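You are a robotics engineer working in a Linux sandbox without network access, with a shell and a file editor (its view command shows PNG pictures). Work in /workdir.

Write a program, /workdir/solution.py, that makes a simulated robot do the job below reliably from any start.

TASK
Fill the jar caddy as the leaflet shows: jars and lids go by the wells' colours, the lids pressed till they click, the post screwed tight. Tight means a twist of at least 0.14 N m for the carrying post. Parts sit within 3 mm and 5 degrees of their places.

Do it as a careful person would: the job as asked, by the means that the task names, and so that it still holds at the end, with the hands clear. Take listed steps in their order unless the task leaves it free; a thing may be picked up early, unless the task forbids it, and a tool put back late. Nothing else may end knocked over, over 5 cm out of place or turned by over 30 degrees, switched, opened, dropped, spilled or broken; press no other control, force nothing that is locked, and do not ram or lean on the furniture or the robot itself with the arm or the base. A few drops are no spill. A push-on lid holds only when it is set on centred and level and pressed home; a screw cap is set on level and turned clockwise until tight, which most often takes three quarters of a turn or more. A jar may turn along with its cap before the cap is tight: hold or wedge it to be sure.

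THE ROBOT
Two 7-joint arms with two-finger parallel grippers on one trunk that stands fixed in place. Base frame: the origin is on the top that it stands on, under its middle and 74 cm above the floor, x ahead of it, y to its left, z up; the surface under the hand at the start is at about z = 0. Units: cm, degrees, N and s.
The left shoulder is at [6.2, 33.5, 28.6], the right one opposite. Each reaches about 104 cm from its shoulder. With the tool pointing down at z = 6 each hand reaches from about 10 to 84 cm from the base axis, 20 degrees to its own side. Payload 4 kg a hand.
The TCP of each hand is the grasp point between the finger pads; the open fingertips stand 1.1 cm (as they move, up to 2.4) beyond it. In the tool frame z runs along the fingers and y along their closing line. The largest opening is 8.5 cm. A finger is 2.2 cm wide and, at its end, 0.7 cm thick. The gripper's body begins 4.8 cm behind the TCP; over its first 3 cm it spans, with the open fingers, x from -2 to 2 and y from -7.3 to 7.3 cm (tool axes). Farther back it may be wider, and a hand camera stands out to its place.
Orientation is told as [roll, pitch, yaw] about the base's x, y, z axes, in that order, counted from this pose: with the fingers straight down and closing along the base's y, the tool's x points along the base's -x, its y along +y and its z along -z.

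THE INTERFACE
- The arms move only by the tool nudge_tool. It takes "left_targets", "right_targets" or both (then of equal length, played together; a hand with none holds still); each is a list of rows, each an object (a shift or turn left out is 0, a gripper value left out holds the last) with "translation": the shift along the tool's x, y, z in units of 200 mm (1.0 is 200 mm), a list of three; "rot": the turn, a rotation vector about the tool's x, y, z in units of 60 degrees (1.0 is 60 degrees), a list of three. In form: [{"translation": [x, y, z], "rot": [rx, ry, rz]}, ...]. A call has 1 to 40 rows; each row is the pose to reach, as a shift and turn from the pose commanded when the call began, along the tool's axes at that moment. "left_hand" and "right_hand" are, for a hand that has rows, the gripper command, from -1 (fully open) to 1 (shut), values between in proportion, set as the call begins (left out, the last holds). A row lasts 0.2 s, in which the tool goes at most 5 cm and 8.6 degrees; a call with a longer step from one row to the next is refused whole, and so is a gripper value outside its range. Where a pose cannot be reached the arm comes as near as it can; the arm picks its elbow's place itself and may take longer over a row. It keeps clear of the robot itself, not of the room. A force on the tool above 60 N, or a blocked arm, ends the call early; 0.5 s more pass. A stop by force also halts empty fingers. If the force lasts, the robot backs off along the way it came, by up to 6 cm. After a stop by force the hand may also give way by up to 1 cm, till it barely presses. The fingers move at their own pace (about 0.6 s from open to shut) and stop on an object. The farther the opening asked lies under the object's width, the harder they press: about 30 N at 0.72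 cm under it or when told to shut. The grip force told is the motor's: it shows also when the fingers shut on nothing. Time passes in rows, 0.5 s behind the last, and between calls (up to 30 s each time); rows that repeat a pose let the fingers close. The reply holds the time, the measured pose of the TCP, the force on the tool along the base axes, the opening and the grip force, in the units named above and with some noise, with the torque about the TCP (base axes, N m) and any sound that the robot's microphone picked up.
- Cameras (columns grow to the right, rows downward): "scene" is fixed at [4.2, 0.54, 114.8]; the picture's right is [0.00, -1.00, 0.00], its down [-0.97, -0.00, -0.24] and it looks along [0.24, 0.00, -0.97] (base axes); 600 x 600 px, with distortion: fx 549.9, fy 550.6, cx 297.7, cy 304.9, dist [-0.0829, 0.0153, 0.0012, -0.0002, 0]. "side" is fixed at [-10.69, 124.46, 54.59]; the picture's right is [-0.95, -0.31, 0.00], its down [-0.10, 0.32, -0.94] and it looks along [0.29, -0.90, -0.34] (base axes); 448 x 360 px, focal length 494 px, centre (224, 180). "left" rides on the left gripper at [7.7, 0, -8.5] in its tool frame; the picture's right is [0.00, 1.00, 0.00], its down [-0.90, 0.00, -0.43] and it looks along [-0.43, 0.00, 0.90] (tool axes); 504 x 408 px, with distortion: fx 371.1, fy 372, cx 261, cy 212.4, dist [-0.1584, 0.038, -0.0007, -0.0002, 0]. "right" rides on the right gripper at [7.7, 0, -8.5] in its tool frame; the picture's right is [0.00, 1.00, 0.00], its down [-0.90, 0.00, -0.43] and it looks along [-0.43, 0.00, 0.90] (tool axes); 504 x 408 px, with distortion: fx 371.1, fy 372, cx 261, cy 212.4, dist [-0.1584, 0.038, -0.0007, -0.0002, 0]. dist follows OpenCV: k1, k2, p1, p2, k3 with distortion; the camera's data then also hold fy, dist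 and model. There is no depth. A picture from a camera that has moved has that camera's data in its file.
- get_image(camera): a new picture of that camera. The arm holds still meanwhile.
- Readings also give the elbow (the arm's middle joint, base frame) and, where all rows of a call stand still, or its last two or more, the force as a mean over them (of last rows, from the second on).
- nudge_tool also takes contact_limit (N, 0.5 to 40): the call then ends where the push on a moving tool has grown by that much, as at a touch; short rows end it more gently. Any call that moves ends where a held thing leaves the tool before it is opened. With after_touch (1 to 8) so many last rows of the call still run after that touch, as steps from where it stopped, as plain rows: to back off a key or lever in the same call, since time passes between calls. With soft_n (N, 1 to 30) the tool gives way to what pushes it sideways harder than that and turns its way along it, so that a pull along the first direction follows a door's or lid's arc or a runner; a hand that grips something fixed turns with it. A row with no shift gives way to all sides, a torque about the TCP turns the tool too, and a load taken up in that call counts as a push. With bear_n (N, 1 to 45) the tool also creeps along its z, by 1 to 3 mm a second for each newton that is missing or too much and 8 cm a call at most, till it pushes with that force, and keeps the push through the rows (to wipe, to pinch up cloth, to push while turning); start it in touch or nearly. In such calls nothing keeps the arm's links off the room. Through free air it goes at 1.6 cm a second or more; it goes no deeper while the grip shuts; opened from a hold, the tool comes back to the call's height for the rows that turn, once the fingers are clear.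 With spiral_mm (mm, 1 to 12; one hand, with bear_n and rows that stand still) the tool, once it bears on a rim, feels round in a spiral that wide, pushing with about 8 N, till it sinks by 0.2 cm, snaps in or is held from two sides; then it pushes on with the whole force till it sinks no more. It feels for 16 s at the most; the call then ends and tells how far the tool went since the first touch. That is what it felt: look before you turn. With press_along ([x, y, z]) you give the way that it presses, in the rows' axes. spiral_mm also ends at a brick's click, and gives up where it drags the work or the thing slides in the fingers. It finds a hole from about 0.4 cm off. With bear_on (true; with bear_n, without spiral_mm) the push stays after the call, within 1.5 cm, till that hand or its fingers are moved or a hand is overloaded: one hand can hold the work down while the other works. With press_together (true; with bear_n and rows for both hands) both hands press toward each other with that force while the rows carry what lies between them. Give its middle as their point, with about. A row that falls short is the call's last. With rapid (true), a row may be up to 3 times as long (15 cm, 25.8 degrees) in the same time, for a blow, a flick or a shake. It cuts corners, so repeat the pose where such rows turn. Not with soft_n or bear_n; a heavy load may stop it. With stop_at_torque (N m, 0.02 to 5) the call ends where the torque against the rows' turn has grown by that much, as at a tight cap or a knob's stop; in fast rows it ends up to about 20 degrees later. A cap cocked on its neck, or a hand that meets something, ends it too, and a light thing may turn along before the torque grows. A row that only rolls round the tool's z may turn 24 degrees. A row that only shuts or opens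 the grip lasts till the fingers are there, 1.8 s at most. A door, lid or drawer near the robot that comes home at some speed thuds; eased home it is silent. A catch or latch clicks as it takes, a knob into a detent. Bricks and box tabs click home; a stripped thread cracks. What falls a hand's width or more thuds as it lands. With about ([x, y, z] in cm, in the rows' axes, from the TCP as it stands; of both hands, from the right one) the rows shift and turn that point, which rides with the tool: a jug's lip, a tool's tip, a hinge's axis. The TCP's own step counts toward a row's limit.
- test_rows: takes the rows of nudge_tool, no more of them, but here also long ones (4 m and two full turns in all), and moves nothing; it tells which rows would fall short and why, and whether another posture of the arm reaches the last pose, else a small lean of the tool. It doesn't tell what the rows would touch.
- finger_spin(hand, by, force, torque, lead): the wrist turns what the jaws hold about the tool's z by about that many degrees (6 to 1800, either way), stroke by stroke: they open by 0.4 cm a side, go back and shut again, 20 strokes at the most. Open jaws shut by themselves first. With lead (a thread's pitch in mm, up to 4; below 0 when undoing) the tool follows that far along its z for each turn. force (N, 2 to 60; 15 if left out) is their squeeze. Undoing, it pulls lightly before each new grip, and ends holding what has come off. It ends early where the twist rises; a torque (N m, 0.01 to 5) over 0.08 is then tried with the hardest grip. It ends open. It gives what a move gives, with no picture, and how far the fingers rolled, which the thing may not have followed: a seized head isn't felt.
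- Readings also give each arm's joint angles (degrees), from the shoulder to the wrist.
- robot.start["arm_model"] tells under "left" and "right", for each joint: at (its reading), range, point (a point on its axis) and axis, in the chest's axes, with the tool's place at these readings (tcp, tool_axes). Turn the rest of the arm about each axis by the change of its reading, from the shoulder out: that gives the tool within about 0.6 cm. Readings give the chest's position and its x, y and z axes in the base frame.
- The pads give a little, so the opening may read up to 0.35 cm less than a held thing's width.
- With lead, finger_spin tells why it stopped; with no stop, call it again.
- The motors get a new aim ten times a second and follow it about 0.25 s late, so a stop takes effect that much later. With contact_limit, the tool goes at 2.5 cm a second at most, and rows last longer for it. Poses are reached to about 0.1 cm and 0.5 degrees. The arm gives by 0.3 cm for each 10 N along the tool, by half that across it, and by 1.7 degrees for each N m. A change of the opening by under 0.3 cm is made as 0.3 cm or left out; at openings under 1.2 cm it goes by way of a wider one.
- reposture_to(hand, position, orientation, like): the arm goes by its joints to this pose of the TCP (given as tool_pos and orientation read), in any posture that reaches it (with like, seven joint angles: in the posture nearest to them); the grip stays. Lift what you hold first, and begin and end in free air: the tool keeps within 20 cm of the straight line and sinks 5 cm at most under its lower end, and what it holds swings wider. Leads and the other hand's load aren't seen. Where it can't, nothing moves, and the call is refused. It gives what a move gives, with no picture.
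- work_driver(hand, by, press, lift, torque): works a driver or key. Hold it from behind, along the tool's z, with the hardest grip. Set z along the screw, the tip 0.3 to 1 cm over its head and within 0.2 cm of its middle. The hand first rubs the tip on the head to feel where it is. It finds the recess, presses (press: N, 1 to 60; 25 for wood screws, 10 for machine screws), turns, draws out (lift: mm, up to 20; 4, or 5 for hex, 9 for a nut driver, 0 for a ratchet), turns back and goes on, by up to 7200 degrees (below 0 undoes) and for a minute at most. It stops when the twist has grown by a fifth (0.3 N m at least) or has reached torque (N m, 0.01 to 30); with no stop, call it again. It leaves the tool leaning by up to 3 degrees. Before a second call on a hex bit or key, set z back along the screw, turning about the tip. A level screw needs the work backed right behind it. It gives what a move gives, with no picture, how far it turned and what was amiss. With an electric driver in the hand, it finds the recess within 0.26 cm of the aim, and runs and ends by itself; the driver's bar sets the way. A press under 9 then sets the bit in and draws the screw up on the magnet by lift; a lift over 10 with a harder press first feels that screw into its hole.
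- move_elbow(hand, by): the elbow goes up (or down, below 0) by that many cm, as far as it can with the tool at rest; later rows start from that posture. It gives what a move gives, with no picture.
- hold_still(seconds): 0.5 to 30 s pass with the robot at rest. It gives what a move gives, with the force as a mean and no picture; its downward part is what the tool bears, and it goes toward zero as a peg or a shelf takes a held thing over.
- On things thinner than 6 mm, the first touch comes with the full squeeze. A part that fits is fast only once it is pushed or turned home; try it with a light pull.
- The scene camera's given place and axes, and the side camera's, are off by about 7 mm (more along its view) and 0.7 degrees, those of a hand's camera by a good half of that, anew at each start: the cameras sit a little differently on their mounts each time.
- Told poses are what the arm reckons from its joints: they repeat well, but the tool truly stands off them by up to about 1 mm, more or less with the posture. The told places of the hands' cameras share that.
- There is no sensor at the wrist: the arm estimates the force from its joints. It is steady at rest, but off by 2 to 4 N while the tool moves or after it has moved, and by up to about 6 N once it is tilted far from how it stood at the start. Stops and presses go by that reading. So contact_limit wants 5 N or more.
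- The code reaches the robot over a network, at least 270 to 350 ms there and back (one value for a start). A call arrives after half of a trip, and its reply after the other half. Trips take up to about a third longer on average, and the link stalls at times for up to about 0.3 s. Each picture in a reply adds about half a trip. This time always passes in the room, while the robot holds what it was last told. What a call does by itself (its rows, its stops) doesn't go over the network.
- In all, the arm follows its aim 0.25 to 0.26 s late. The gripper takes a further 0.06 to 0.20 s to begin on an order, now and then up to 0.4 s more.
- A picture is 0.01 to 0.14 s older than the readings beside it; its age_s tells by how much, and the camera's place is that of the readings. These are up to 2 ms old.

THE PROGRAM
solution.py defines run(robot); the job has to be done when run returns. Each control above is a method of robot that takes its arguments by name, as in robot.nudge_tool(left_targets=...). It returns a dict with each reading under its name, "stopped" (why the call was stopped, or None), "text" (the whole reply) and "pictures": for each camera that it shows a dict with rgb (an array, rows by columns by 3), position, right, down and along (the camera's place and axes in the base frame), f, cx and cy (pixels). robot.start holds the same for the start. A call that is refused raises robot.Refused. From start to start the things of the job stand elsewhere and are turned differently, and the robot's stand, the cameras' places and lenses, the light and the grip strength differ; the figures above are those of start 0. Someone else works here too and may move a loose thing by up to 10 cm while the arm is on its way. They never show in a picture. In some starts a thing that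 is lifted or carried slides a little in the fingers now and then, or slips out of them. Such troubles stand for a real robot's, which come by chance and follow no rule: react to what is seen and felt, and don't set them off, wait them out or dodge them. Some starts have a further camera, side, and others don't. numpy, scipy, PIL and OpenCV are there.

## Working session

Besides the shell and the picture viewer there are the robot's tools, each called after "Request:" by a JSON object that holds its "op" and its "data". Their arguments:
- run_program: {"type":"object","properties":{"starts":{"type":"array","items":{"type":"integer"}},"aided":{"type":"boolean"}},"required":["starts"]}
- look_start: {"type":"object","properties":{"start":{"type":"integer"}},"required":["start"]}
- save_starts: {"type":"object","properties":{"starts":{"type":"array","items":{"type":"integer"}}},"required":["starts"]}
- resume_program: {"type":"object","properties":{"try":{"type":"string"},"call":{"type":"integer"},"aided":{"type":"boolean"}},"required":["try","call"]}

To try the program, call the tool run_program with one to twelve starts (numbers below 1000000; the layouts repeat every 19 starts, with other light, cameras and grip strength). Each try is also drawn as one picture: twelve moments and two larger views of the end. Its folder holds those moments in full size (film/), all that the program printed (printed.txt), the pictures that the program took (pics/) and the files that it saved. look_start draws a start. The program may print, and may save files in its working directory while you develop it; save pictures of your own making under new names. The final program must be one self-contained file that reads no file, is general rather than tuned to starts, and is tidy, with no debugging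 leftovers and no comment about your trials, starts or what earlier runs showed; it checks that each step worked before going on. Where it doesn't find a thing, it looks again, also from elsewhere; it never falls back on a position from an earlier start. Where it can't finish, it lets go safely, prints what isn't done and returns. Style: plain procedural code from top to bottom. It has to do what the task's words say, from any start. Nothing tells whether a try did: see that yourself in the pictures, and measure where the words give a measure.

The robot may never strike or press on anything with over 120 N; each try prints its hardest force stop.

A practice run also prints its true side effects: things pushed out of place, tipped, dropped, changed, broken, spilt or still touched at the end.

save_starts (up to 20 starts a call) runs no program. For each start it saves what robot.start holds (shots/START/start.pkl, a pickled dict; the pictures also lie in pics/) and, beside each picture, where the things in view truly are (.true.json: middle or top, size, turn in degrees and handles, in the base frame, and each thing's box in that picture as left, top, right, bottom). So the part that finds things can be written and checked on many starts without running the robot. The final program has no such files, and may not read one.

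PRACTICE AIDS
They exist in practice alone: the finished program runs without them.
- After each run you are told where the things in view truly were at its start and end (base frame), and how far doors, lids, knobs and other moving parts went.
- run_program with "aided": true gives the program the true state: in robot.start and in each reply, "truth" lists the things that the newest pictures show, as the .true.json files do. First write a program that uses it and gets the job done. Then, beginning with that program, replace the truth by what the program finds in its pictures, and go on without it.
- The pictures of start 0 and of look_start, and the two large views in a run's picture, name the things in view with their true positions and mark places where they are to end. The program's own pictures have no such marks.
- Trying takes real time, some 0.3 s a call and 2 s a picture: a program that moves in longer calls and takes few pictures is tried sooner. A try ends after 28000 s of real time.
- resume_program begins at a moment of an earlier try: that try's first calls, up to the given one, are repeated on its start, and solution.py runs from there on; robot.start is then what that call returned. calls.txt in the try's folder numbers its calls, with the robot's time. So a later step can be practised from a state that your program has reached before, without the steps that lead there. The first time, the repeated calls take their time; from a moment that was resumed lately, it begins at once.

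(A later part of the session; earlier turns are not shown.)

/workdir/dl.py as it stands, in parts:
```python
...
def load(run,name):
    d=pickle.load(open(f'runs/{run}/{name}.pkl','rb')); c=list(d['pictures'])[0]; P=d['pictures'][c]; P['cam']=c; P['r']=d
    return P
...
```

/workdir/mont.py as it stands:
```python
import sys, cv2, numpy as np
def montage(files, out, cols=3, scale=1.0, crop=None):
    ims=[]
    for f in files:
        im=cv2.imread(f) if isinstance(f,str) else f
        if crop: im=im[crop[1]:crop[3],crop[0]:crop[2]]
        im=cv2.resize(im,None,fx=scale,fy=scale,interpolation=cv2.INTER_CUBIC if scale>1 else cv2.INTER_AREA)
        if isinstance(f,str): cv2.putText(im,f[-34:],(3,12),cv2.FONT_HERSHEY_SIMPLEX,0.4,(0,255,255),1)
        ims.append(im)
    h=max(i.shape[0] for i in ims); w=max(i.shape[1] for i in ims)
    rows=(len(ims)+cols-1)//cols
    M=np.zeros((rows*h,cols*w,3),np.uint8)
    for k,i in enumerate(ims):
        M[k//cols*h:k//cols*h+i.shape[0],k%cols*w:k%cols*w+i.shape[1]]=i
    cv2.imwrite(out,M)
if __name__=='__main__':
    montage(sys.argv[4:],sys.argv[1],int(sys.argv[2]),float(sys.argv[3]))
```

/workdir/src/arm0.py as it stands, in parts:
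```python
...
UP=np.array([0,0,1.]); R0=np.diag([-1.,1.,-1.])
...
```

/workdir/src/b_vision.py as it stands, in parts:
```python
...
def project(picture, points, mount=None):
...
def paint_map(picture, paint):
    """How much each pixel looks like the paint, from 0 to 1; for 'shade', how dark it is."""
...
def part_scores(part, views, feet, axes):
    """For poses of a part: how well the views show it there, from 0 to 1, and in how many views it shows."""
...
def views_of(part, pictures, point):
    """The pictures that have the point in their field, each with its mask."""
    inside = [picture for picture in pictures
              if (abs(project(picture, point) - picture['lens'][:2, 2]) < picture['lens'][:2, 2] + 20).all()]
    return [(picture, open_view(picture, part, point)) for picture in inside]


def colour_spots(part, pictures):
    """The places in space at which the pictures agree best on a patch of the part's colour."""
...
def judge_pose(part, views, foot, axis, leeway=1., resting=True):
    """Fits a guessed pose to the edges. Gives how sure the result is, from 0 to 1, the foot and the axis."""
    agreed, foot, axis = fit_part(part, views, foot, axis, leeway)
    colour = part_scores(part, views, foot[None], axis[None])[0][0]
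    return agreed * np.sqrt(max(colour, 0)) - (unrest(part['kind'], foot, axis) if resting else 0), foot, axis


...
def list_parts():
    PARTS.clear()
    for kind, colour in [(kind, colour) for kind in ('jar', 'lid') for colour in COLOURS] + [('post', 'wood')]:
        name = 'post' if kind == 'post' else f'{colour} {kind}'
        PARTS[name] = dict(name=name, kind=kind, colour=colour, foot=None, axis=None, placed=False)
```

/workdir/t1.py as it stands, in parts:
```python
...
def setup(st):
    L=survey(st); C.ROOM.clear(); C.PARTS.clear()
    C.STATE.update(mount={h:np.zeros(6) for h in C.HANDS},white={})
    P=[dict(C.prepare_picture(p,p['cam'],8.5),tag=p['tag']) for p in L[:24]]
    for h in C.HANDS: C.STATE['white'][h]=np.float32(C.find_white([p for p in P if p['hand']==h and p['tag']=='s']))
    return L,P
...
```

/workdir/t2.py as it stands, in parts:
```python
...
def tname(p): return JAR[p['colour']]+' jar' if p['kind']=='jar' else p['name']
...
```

```bash
cd /workdir && ls src && wc -l src/*.py && cat > t5.py <<'E'
from t2 import *
def ready(st,known=True):
    L,P=setup(st); T={t['name']:t for p in L for t in p['truth']}
    room,mount=pickle.load(open('room.pkl','rb'))[st]; C.ROOM.update(room); C.STATE['mount']=mount; C.list_parts()
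    for p in C.PARTS.values():
        t=T.get(tname(p))
        if t and known and t['tilt']<25: p.update(foot=np.array(t['centre'])-C.UP*C.SHAPES[p['kind']]['solids'][0][1]/2,axis=C.UP)
    return [p for p in P if p['tag']=='s'],T
if __name__=='__main__':
  ims=[]
  for st,name in ((38,'orange jar'),(38,'black jar'),(23,'black jar'),(23,'orange jar'),(26,'yellow jar'),(30,'blue jar'),(33,'black jar'),(31,'black jar')):
    S,T=ready(st); p=C.PARTS[name]; p['foot']=None; c=np.array(T[tname(p)]['centre'])
    sp=C.colour_spots(p,S); V=C.views_of(p,S,c)
    j=C.judge_pose(p,V,c-3*C.UP,C.UP)
    print(st,name,c,'spots',np.array(sp).round().tolist(),'region',C.part_scores(p,V,(c-3*C.UP)[None],C.UP[None]),'judge',round(j[0],2))
    row=[]
    for pic,m in V[:6]:
        u=np.clip(C.project(pic,c),50,[454,358]).astype(int); sl=np.s_[u[1]-50:u[1]+50,u[0]-50:u[0]+50]
        row+=[np.uint8(pic['rgb'][sl][:,:,::-1]),np.uint8(np.dstack([C.paint_map(pic,p['colour'])[sl]*255]*2+[np.maximum(C.paint_map(pic,p['colour'])[sl]*255,120*(1-m[sl]))]))]
    ims+=row+[np.zeros((100,100,3),np.uint8)]*(12-len(row))
  montage(ims,'v/a.png',12,1.5)
E
export OMP_NUM_THREADS=1 OPENBLAS_NUM_THREADS=1; python t5.py
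```

```text
a_base.py
arm0.py
b_vision.py
  162 src/a_base.py
   58 src/arm0.py
  503 src/b_vision.py
  723 total
38 orange jar [28.  18.7  3.8] spots [[37.0, -32.0, 1.0], [37.0, -29.0, 6.0], [59.0, -7.0, 4.0], [58.0, -18.0, 4.0], [36.0, -26.0, 11.0]] region (array([0.745]), array([2.867])) judge 0.72
38 black jar [46.2 16.8  3.8] spots [[45.0, 17.0, 3.0], [49.0, -21.0, 1.0], [59.0, 7.0, 4.0], [21.0, 1.0, 1.0], [25.0, 18.0, 2.0]] region (array([0.554]), array([3.176])) judge 0.55
23 black jar [41.  23.7  3.8] spots [[35.0, 32.0, 1.0], [24.0, 22.0, 4.0], [29.0, 40.0, 1.0], [27.0, 32.0, 1.0], [23.0, -0.0, 1.0]] region (array([0.678]), array([3.666])) judge 0.63
23 orange jar [18.7 22.2  3.8] spots [[33.0, -30.0, 1.0], [34.0, -27.0, 8.0], [53.0, -18.0, 6.0], [53.0, -8.0, 6.0], [33.0, -22.0, 14.0]] region (array([0.453]), array([3.123])) judge 0.58
26 yellow jar [15.4 41.1  3. ] spots [[11.0, -74.0, 1.0], [13.0, -71.0, 8.0], [15.0, -68.0, 14.0], [15.0, 41.0, 1.0], [18.0, 45.0, 14.0]] region (array([0.763]), array([2.682])) judge 0.78
30 blue jar [42.4 39.7  3.8] spots [[42.0, 40.0, 2.0], [40.0, 30.0, 14.0], [58.0, -9.0, 3.0], [41.0, 36.0, 6.0], [45.0, 34.0, 11.0]] region (array([0.825]), array([4.873])) judge 0.78
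33 black jar [44.7 30.5  3.8] spots [[31.0, 36.0, 1.0], [40.0, 38.0, 1.0], [25.0, 55.0, 1.0], [33.0, 51.0, 1.0], [22.0, 32.0, 1.0]] region (array([0.578]), array([4.383])) judge 0.57
31 black jar [42.7 23.2  2.1] spots [[37.0, 41.0, 1.0], [28.0, 34.0, 1.0], [25.0, 51.0, 1.0], [53.0, 17.0, 4.0], [19.0, -18.0, 1.0]] region (array([0.281]), array([3.939])) judge 0.04
```

View /workdir/v/a.png

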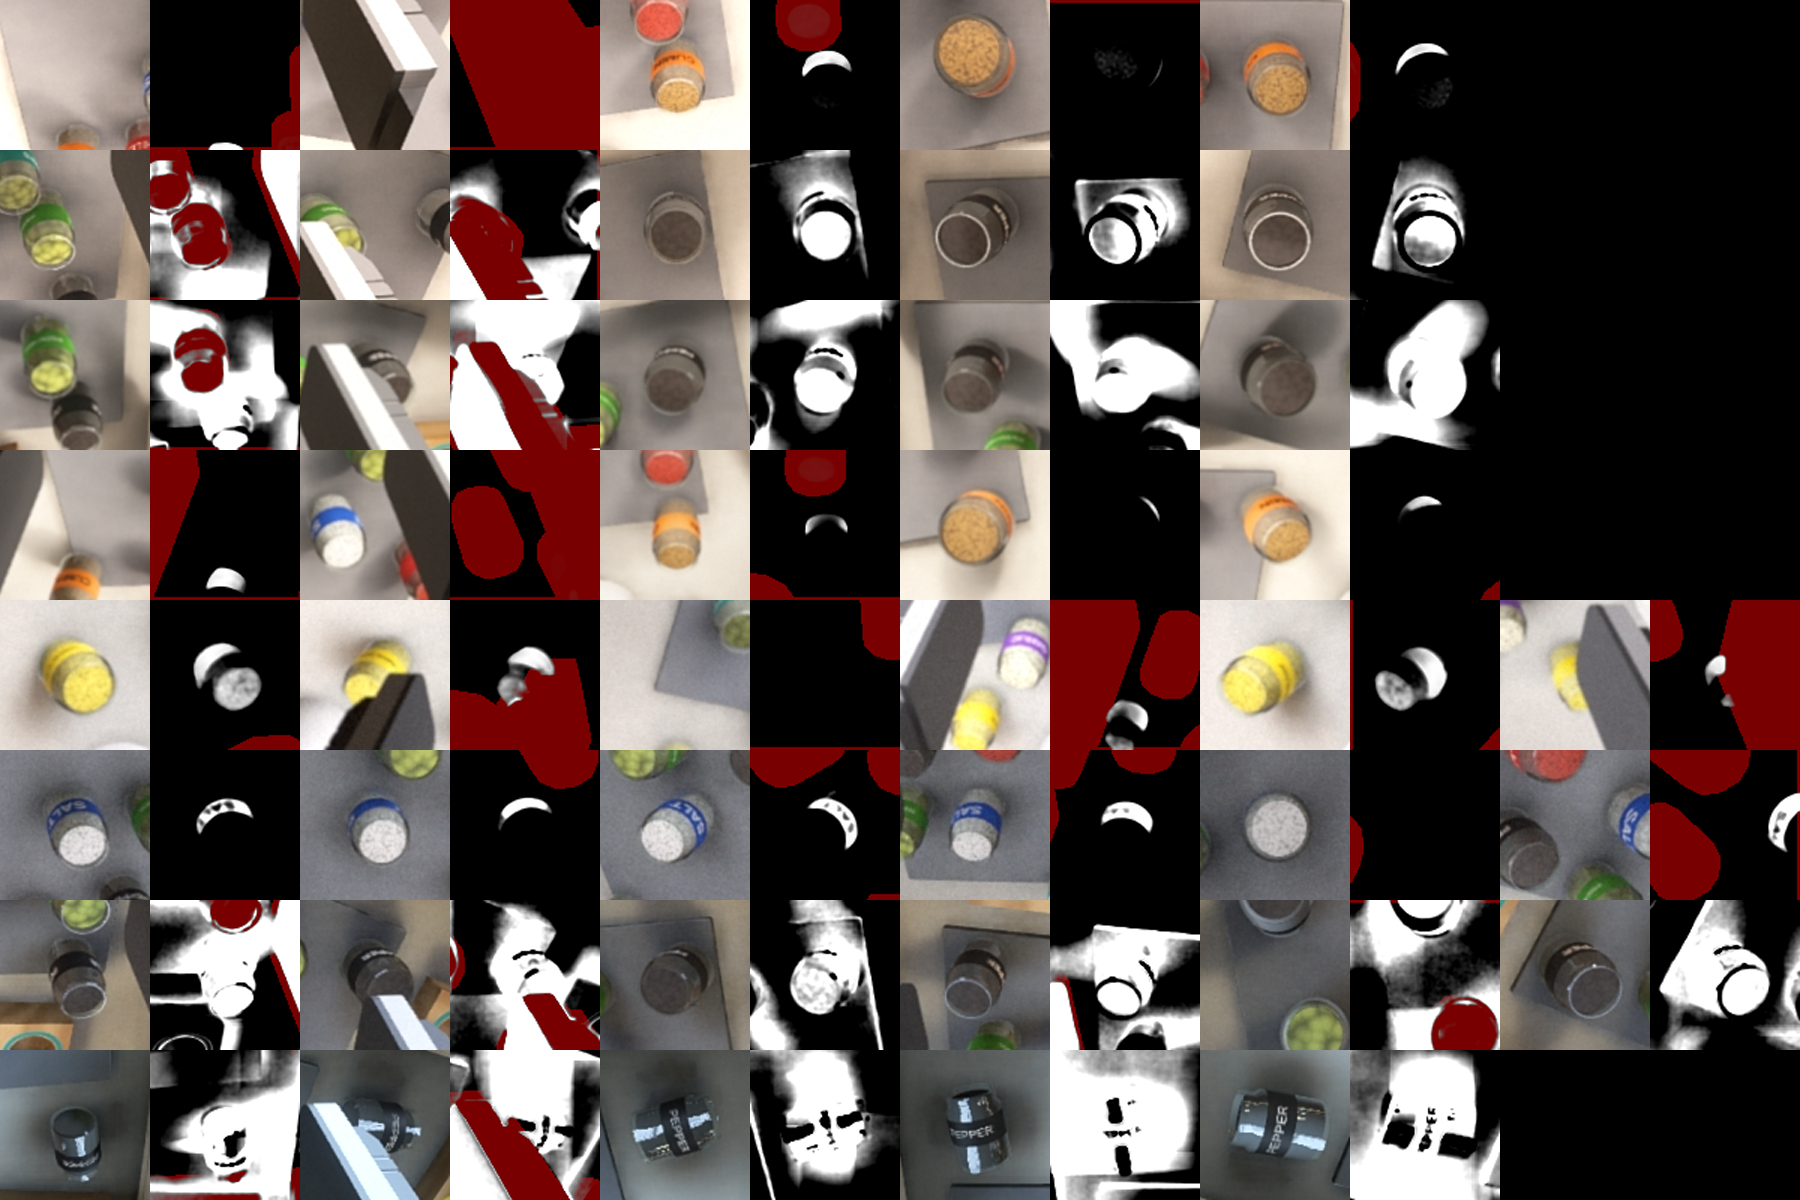

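```bash
cd /workdir; ls; ls src; wc -l src/*; cat build.py; cat src/a_base.py
```

```text
build.py
cal0.npy
cal0.py
cal1.pkl
cal1.py
clean.py
col1.pkl
col1.py
cover.py
dl.py
kin.py
leaf.py
leaf2.py
m1.py
m2.py
mont.py
pics
room.pkl
runs
shots
solution.py
src
start0
t1.py
t2.py
t3.py
t4.py
t5.py
v
xlib.py
a_base.py
arm0.py
b_vision.py
  162 src/a_base.py
   58 src/arm0.py
  503 src/b_vision.py
  723 total
import sys,glob
parts=sorted(glob.glob('/workdir/src/[a-y]_*.py'))
text=''.join(open(p).read() for p in parts).rstrip()+'\n'
open('/workdir/clean.py','w').write(text)
if len(sys.argv)>1:
    open('/workdir/solution.py','w').write(text+''.join(open('/workdir/src/'+a).read() for a in sys.argv[1:] if a!='final'))
"""Fills the jar caddy: the jars, then the lids, then the carrying post.

Lengths are in cm, angles in degrees and forces in N. Every part is a body of
revolution, whose pose is the middle of its foot and the direction of its axis.
"""
import cv2
import numpy as np
from scipy.optimize import least_squares, linear_sum_assignment
from scipy.spatial.transform import Rotation

# The leaflet's order, for the jars and again for the lids.
COLOURS = ('red', 'yellow', 'green', 'teal', 'orange', 'blue', 'black', 'purple')
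FILLINGS = dict(zip(COLOURS, ('chilli', 'lemon', 'herb', 'herb', 'cumin', 'pale', 'black', 'pale')))
# Hue, its spread, and the saturations between which a paint begins to count.
PAINTS = {
    'red': (0, 20, .24, .42), 'yellow': (53, 13, .36, .52), 'green': (106, 22, .14, .30),
    'teal': (180, 26, .14, .30), 'orange': (26, 13, .36, .48), 'blue': (225, 20, .18, .34),
    'purple': (272, 24, .13, .28), 'chilli': (2, 20, .08, .25), 'lemon': (56, 15, .12, .30),
    'herb': (72, 26, .07, .20), 'cumin': (32, 15, .10, .25), 'wood': (30, 15, .17, .30),
    'any': (0, 1e4, .14, .28)}

# solids: cylinders (from, to, radius) along the axis, for keeping clear.
# faces: cones (from, radius, to, radius, paint, weight), for recognising.
# rims: circles (station, radius, paint, side on which the body lies, what ends there).
# sides: cones (from, radius, to, radius, paint) whose flanks show as edges.
# mark: the station of the patch of colour that catches the eye.
SHAPES = {
    'jar': dict(
        solids=[(0, 6, 2.1)], mark=3.4, width=4.2,
        faces=[(2.4, 2.12, 4.4, 2.12, 'own', 3), (.45, 1.88, 2.3, 1.88, 'filling', .5),
               (4.6, 1.85, 5.5, 1.6, 'filling', .5), (5.5, 1.6, 5.5, 0, 'filling', 1),
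               (.45, 0, .45, 1.88, 'filling', 1)],
        rims=[(2.4, 2.12, 'own', 1, 'band'), (4.4, 2.12, 'own', -1, 'band'),
              (5.5, 1.6, 'filling', -1, 'disc'), (.45, 1.88, 'filling', 1, 'body')],
        sides=[(2.6, 2.12, 4.25, 2.12, 'own'), (.7, 1.88, 2.1, 1.88, 'filling')]),
    'lid': dict(
        solids=[(0, 1.6, 2.3)], mark=.8, width=4.5,
        faces=[(0, 2.26, 1.5, 2.26, 'own', 1), (1.6, 2.2, 1.6, 0, 'own', 1), (0, 0, 0, 2.2, 'own', 1)],
        rims=[(.05, 2.26, 'own', 1, 'body'), (1.48, 2.25, 'own', -1, 'body')],
        sides=[(.2, 2.27, 1.3, 2.27, 'own')]),
    'post': dict(
        solids=[(0, 1.9, 1.1), (1.9, 8.9, .6), (8.9, 11.7, 1.7)], mark=10.3, width=1.2,
        faces=[(8.8, .8, 9.5, 1.7, 'own', 1), (9.5, 1.7, 11.1, 1.7, 'own', 1), (11.1, 1.7, 11.7, 1.1, 'own', 1),
               (11.7, 1.1, 11.7, 0, 'own', 1), (.2, 1.1, 1.6, 1.1, 'metal', 1.5), (2.2, .6, 8.4, .6, 'metal', 1.5)],
        rims=[(0, 1.1, 'metal', 1, 'body'), (9.5, 1.7, 'own', 1, 'body'), (11.1, 1.7, 'own', -1, 'body'),
              (11.7, 1.1, 'own', -1, 'body')],
        sides=[(.2, 1.1, 1.4, 1.1, 'metal'), (2.4, .6, 5.3, .6, 'metal'), (5.6, .6, 8.4, .6, 'metal'),
               (9.6, 1.7, 11, 1.7, 'own')])}

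CADDY_HALF, CADDY_TOP, RING_RADIUS, WELL_RADIUS = (13.2, 7.4), 3.1, 2.79, 2.2
WELLS = np.array([(x, y, CADDY_TOP) for y in (4.1, -4.1) for x in (9.6, 3.2, -3.2, -9.6)])
SEATS = {'jar': 1.3, 'lid': 6.35, 'post': 3.55}
MAT_HALF, MAT_TOP, MAT_PIN = (13.85, 12.95), .8, (9, -8.5, 0)
LEAFLET_HALF, LEAFLET_LENGTH, LEAFLET_LEAN = 21, 30.2, np.radians(60)

HANDS = {'left': 1, 'right': -1}
SHOULDERS = {hand: np.array([6, 33 * side, 28.58]) for hand, side in HANDS.items()}
JOINT_SIGNS = {'left': np.array([-1, 1, 1, 1, 1, 1, 1]), 'right': np.array([1, 1, -1, 1, -1, 1, -1])}
JOINT_LIMITS = np.array([175, 126, 175, 145, 175, 117, 175])
UPPER_ARM, FOREARM, WRIST_TO_TCP = 42.08, 31.44, 30.95
CAMERA_AT, CAMERA_ALONG = np.array([7.7, 0, -8.5]), np.array([-.4315, 0, .9021])
TOOL_DOWN = np.diag([-1., 1., -1.])
UP = np.array([0., 0., 1.])

STATE = {}   # the robot, its last readings, the cameras' corrections
ROOM = {}    # poses (x, y, yaw) of the caddy, the mats and the leaflet; the wells' colours
PARTS = {}   # the jars, the lids and the post, by name


class Trouble(Exception):
    """A step didn't work out."""


# ---------------------------------------------------------------- geometry

def unit(v):
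    return v / (np.linalg.norm(v, axis=-1, keepdims=True) + 1e-12)


def dot(a, b):
    return (a * b).sum(-1)


def angle_between(a, b):
    return np.degrees(np.arccos(np.clip(dot(a, b), -1, 1)))


def circle(count):
    angles = np.linspace(0, 2 * np.pi, count, endpoint=False)
    return np.stack([np.cos(angles), np.sin(angles), 0 * angles], -1)


def frame_about(axis, toward=(.6, .48, .64)):
    """Three axes as columns: the third is axis, the first points to toward as well as it can."""
    toward = np.asarray(toward) + [1e-6, 2e-6, 0]
    first = unit(toward - dot(toward, axis)[..., None] * axis)
    return np.stack([first, np.cross(axis, first), axis], -1)


def from_flat(pose, local):
    """Points of a thing that stands at (x, y, yaw), in the base frame."""
    x, y, yaw = np.moveaxis(np.asarray(pose, float)[..., None], -2, 0)
    c, s = np.cos(np.radians(yaw)), np.sin(np.radians(yaw))
    a, b, z = np.atleast_2d(local).T
    return np.stack([x + c * a - s * b, y + s * a + c * b, z + 0 * x], -1)


def to_flat(pose, points):
    c, s = np.cos(np.radians(pose[2])), np.sin(np.radians(pose[2]))
    return (points - [pose[0], pose[1], 0]) @ np.array([[c, -s, 0], [s, c, 0], [0, 0, 1]])


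def inside_by(pose, half, points):
    """How far points lie within a rectangle's outline; below 0 outside it."""
    return (half - abs(to_flat(pose, points)[..., :2])).min(-1)


def ground_height(points):
    height = np.zeros(points.shape[:-1])
    for mat in ROOM.get('mats', []):
        height[inside_by(mat, MAT_HALF, points) > 0] = MAT_TOP
    if 'caddy' in ROOM:
        height[inside_by(ROOM['caddy'], CADDY_HALF, points) > 0] = CADDY_TOP
        to_wells = np.linalg.norm(to_flat(ROOM['caddy'], points)[..., None, :2] - WELLS[:, :2], axis=-1)
        height[to_wells.min(-1) < WELL_RADIUS + .3] = SEATS['jar']
    return height


def rim_points(kind, foot, axis, count=12):
    """Points round both ends of each of a part's cylinders."""
    local = np.concatenate([radius * circle(count) + station * UP
                            for low, high, radius in SHAPES[kind]['solids'] for station in (low, high)])
    return foot[..., None, :] + local @ np.swapaxes(frame_about(axis), -1, -2)


def mark_of(part):
    return part['foot'] + SHAPES[part['kind']]['mark'] * part['axis']


def finger_tip(opening):
    """How far the fingertips stand beyond the TCP; they swing on an arc."""
    return np.sqrt(5.7 ** 2 - (opening / 2 - .6) ** 2) - 3.3


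def box_points(low, high, step):
    counts = [int(np.ceil((b - a) / step)) + 1 for a, b in zip(low, high)]
    grid = np.stack(np.meshgrid(*map(np.linspace, low, high, counts)), -1).reshape(-1, 3)
    return grid[np.isclose(grid, low).any(1) | np.isclose(grid, high).any(1)]


def finger_pieces(opening):
    """Pad, finger, knuckle and outer link of both fingers, as points in the tool's axes."""
    y, tip = opening / 2, finger_tip(opening)
    pieces = [box_points((-1.1, y, tip - 3.75), (1.1, y + .75, tip), .75),
              box_points((-.8, y + .7, tip - 4), (.8, y + 1.25, tip - .6), .9),
              np.concatenate([box_points((-1.5, y + .5, z), (1.5, y + 1.3 + 1.8 * k, z + .01), 1)
                              for k, z in ((0, tip - 3.4), (.5, tip - 4.1), (1, tip - 4.8))]),
              np.concatenate([box_points((-1.9, 0, z), (1.9, y + 3.1 + k * (3.9 - y) * .85, z + .01), 1.3)
                              for k, z in ((0, min(tip - 5.8, -4.8)), (.5, -6), (1, -7.5), (1, -9))])]
    return pieces + [piece * [1, -1, 1] for piece in pieces]
```

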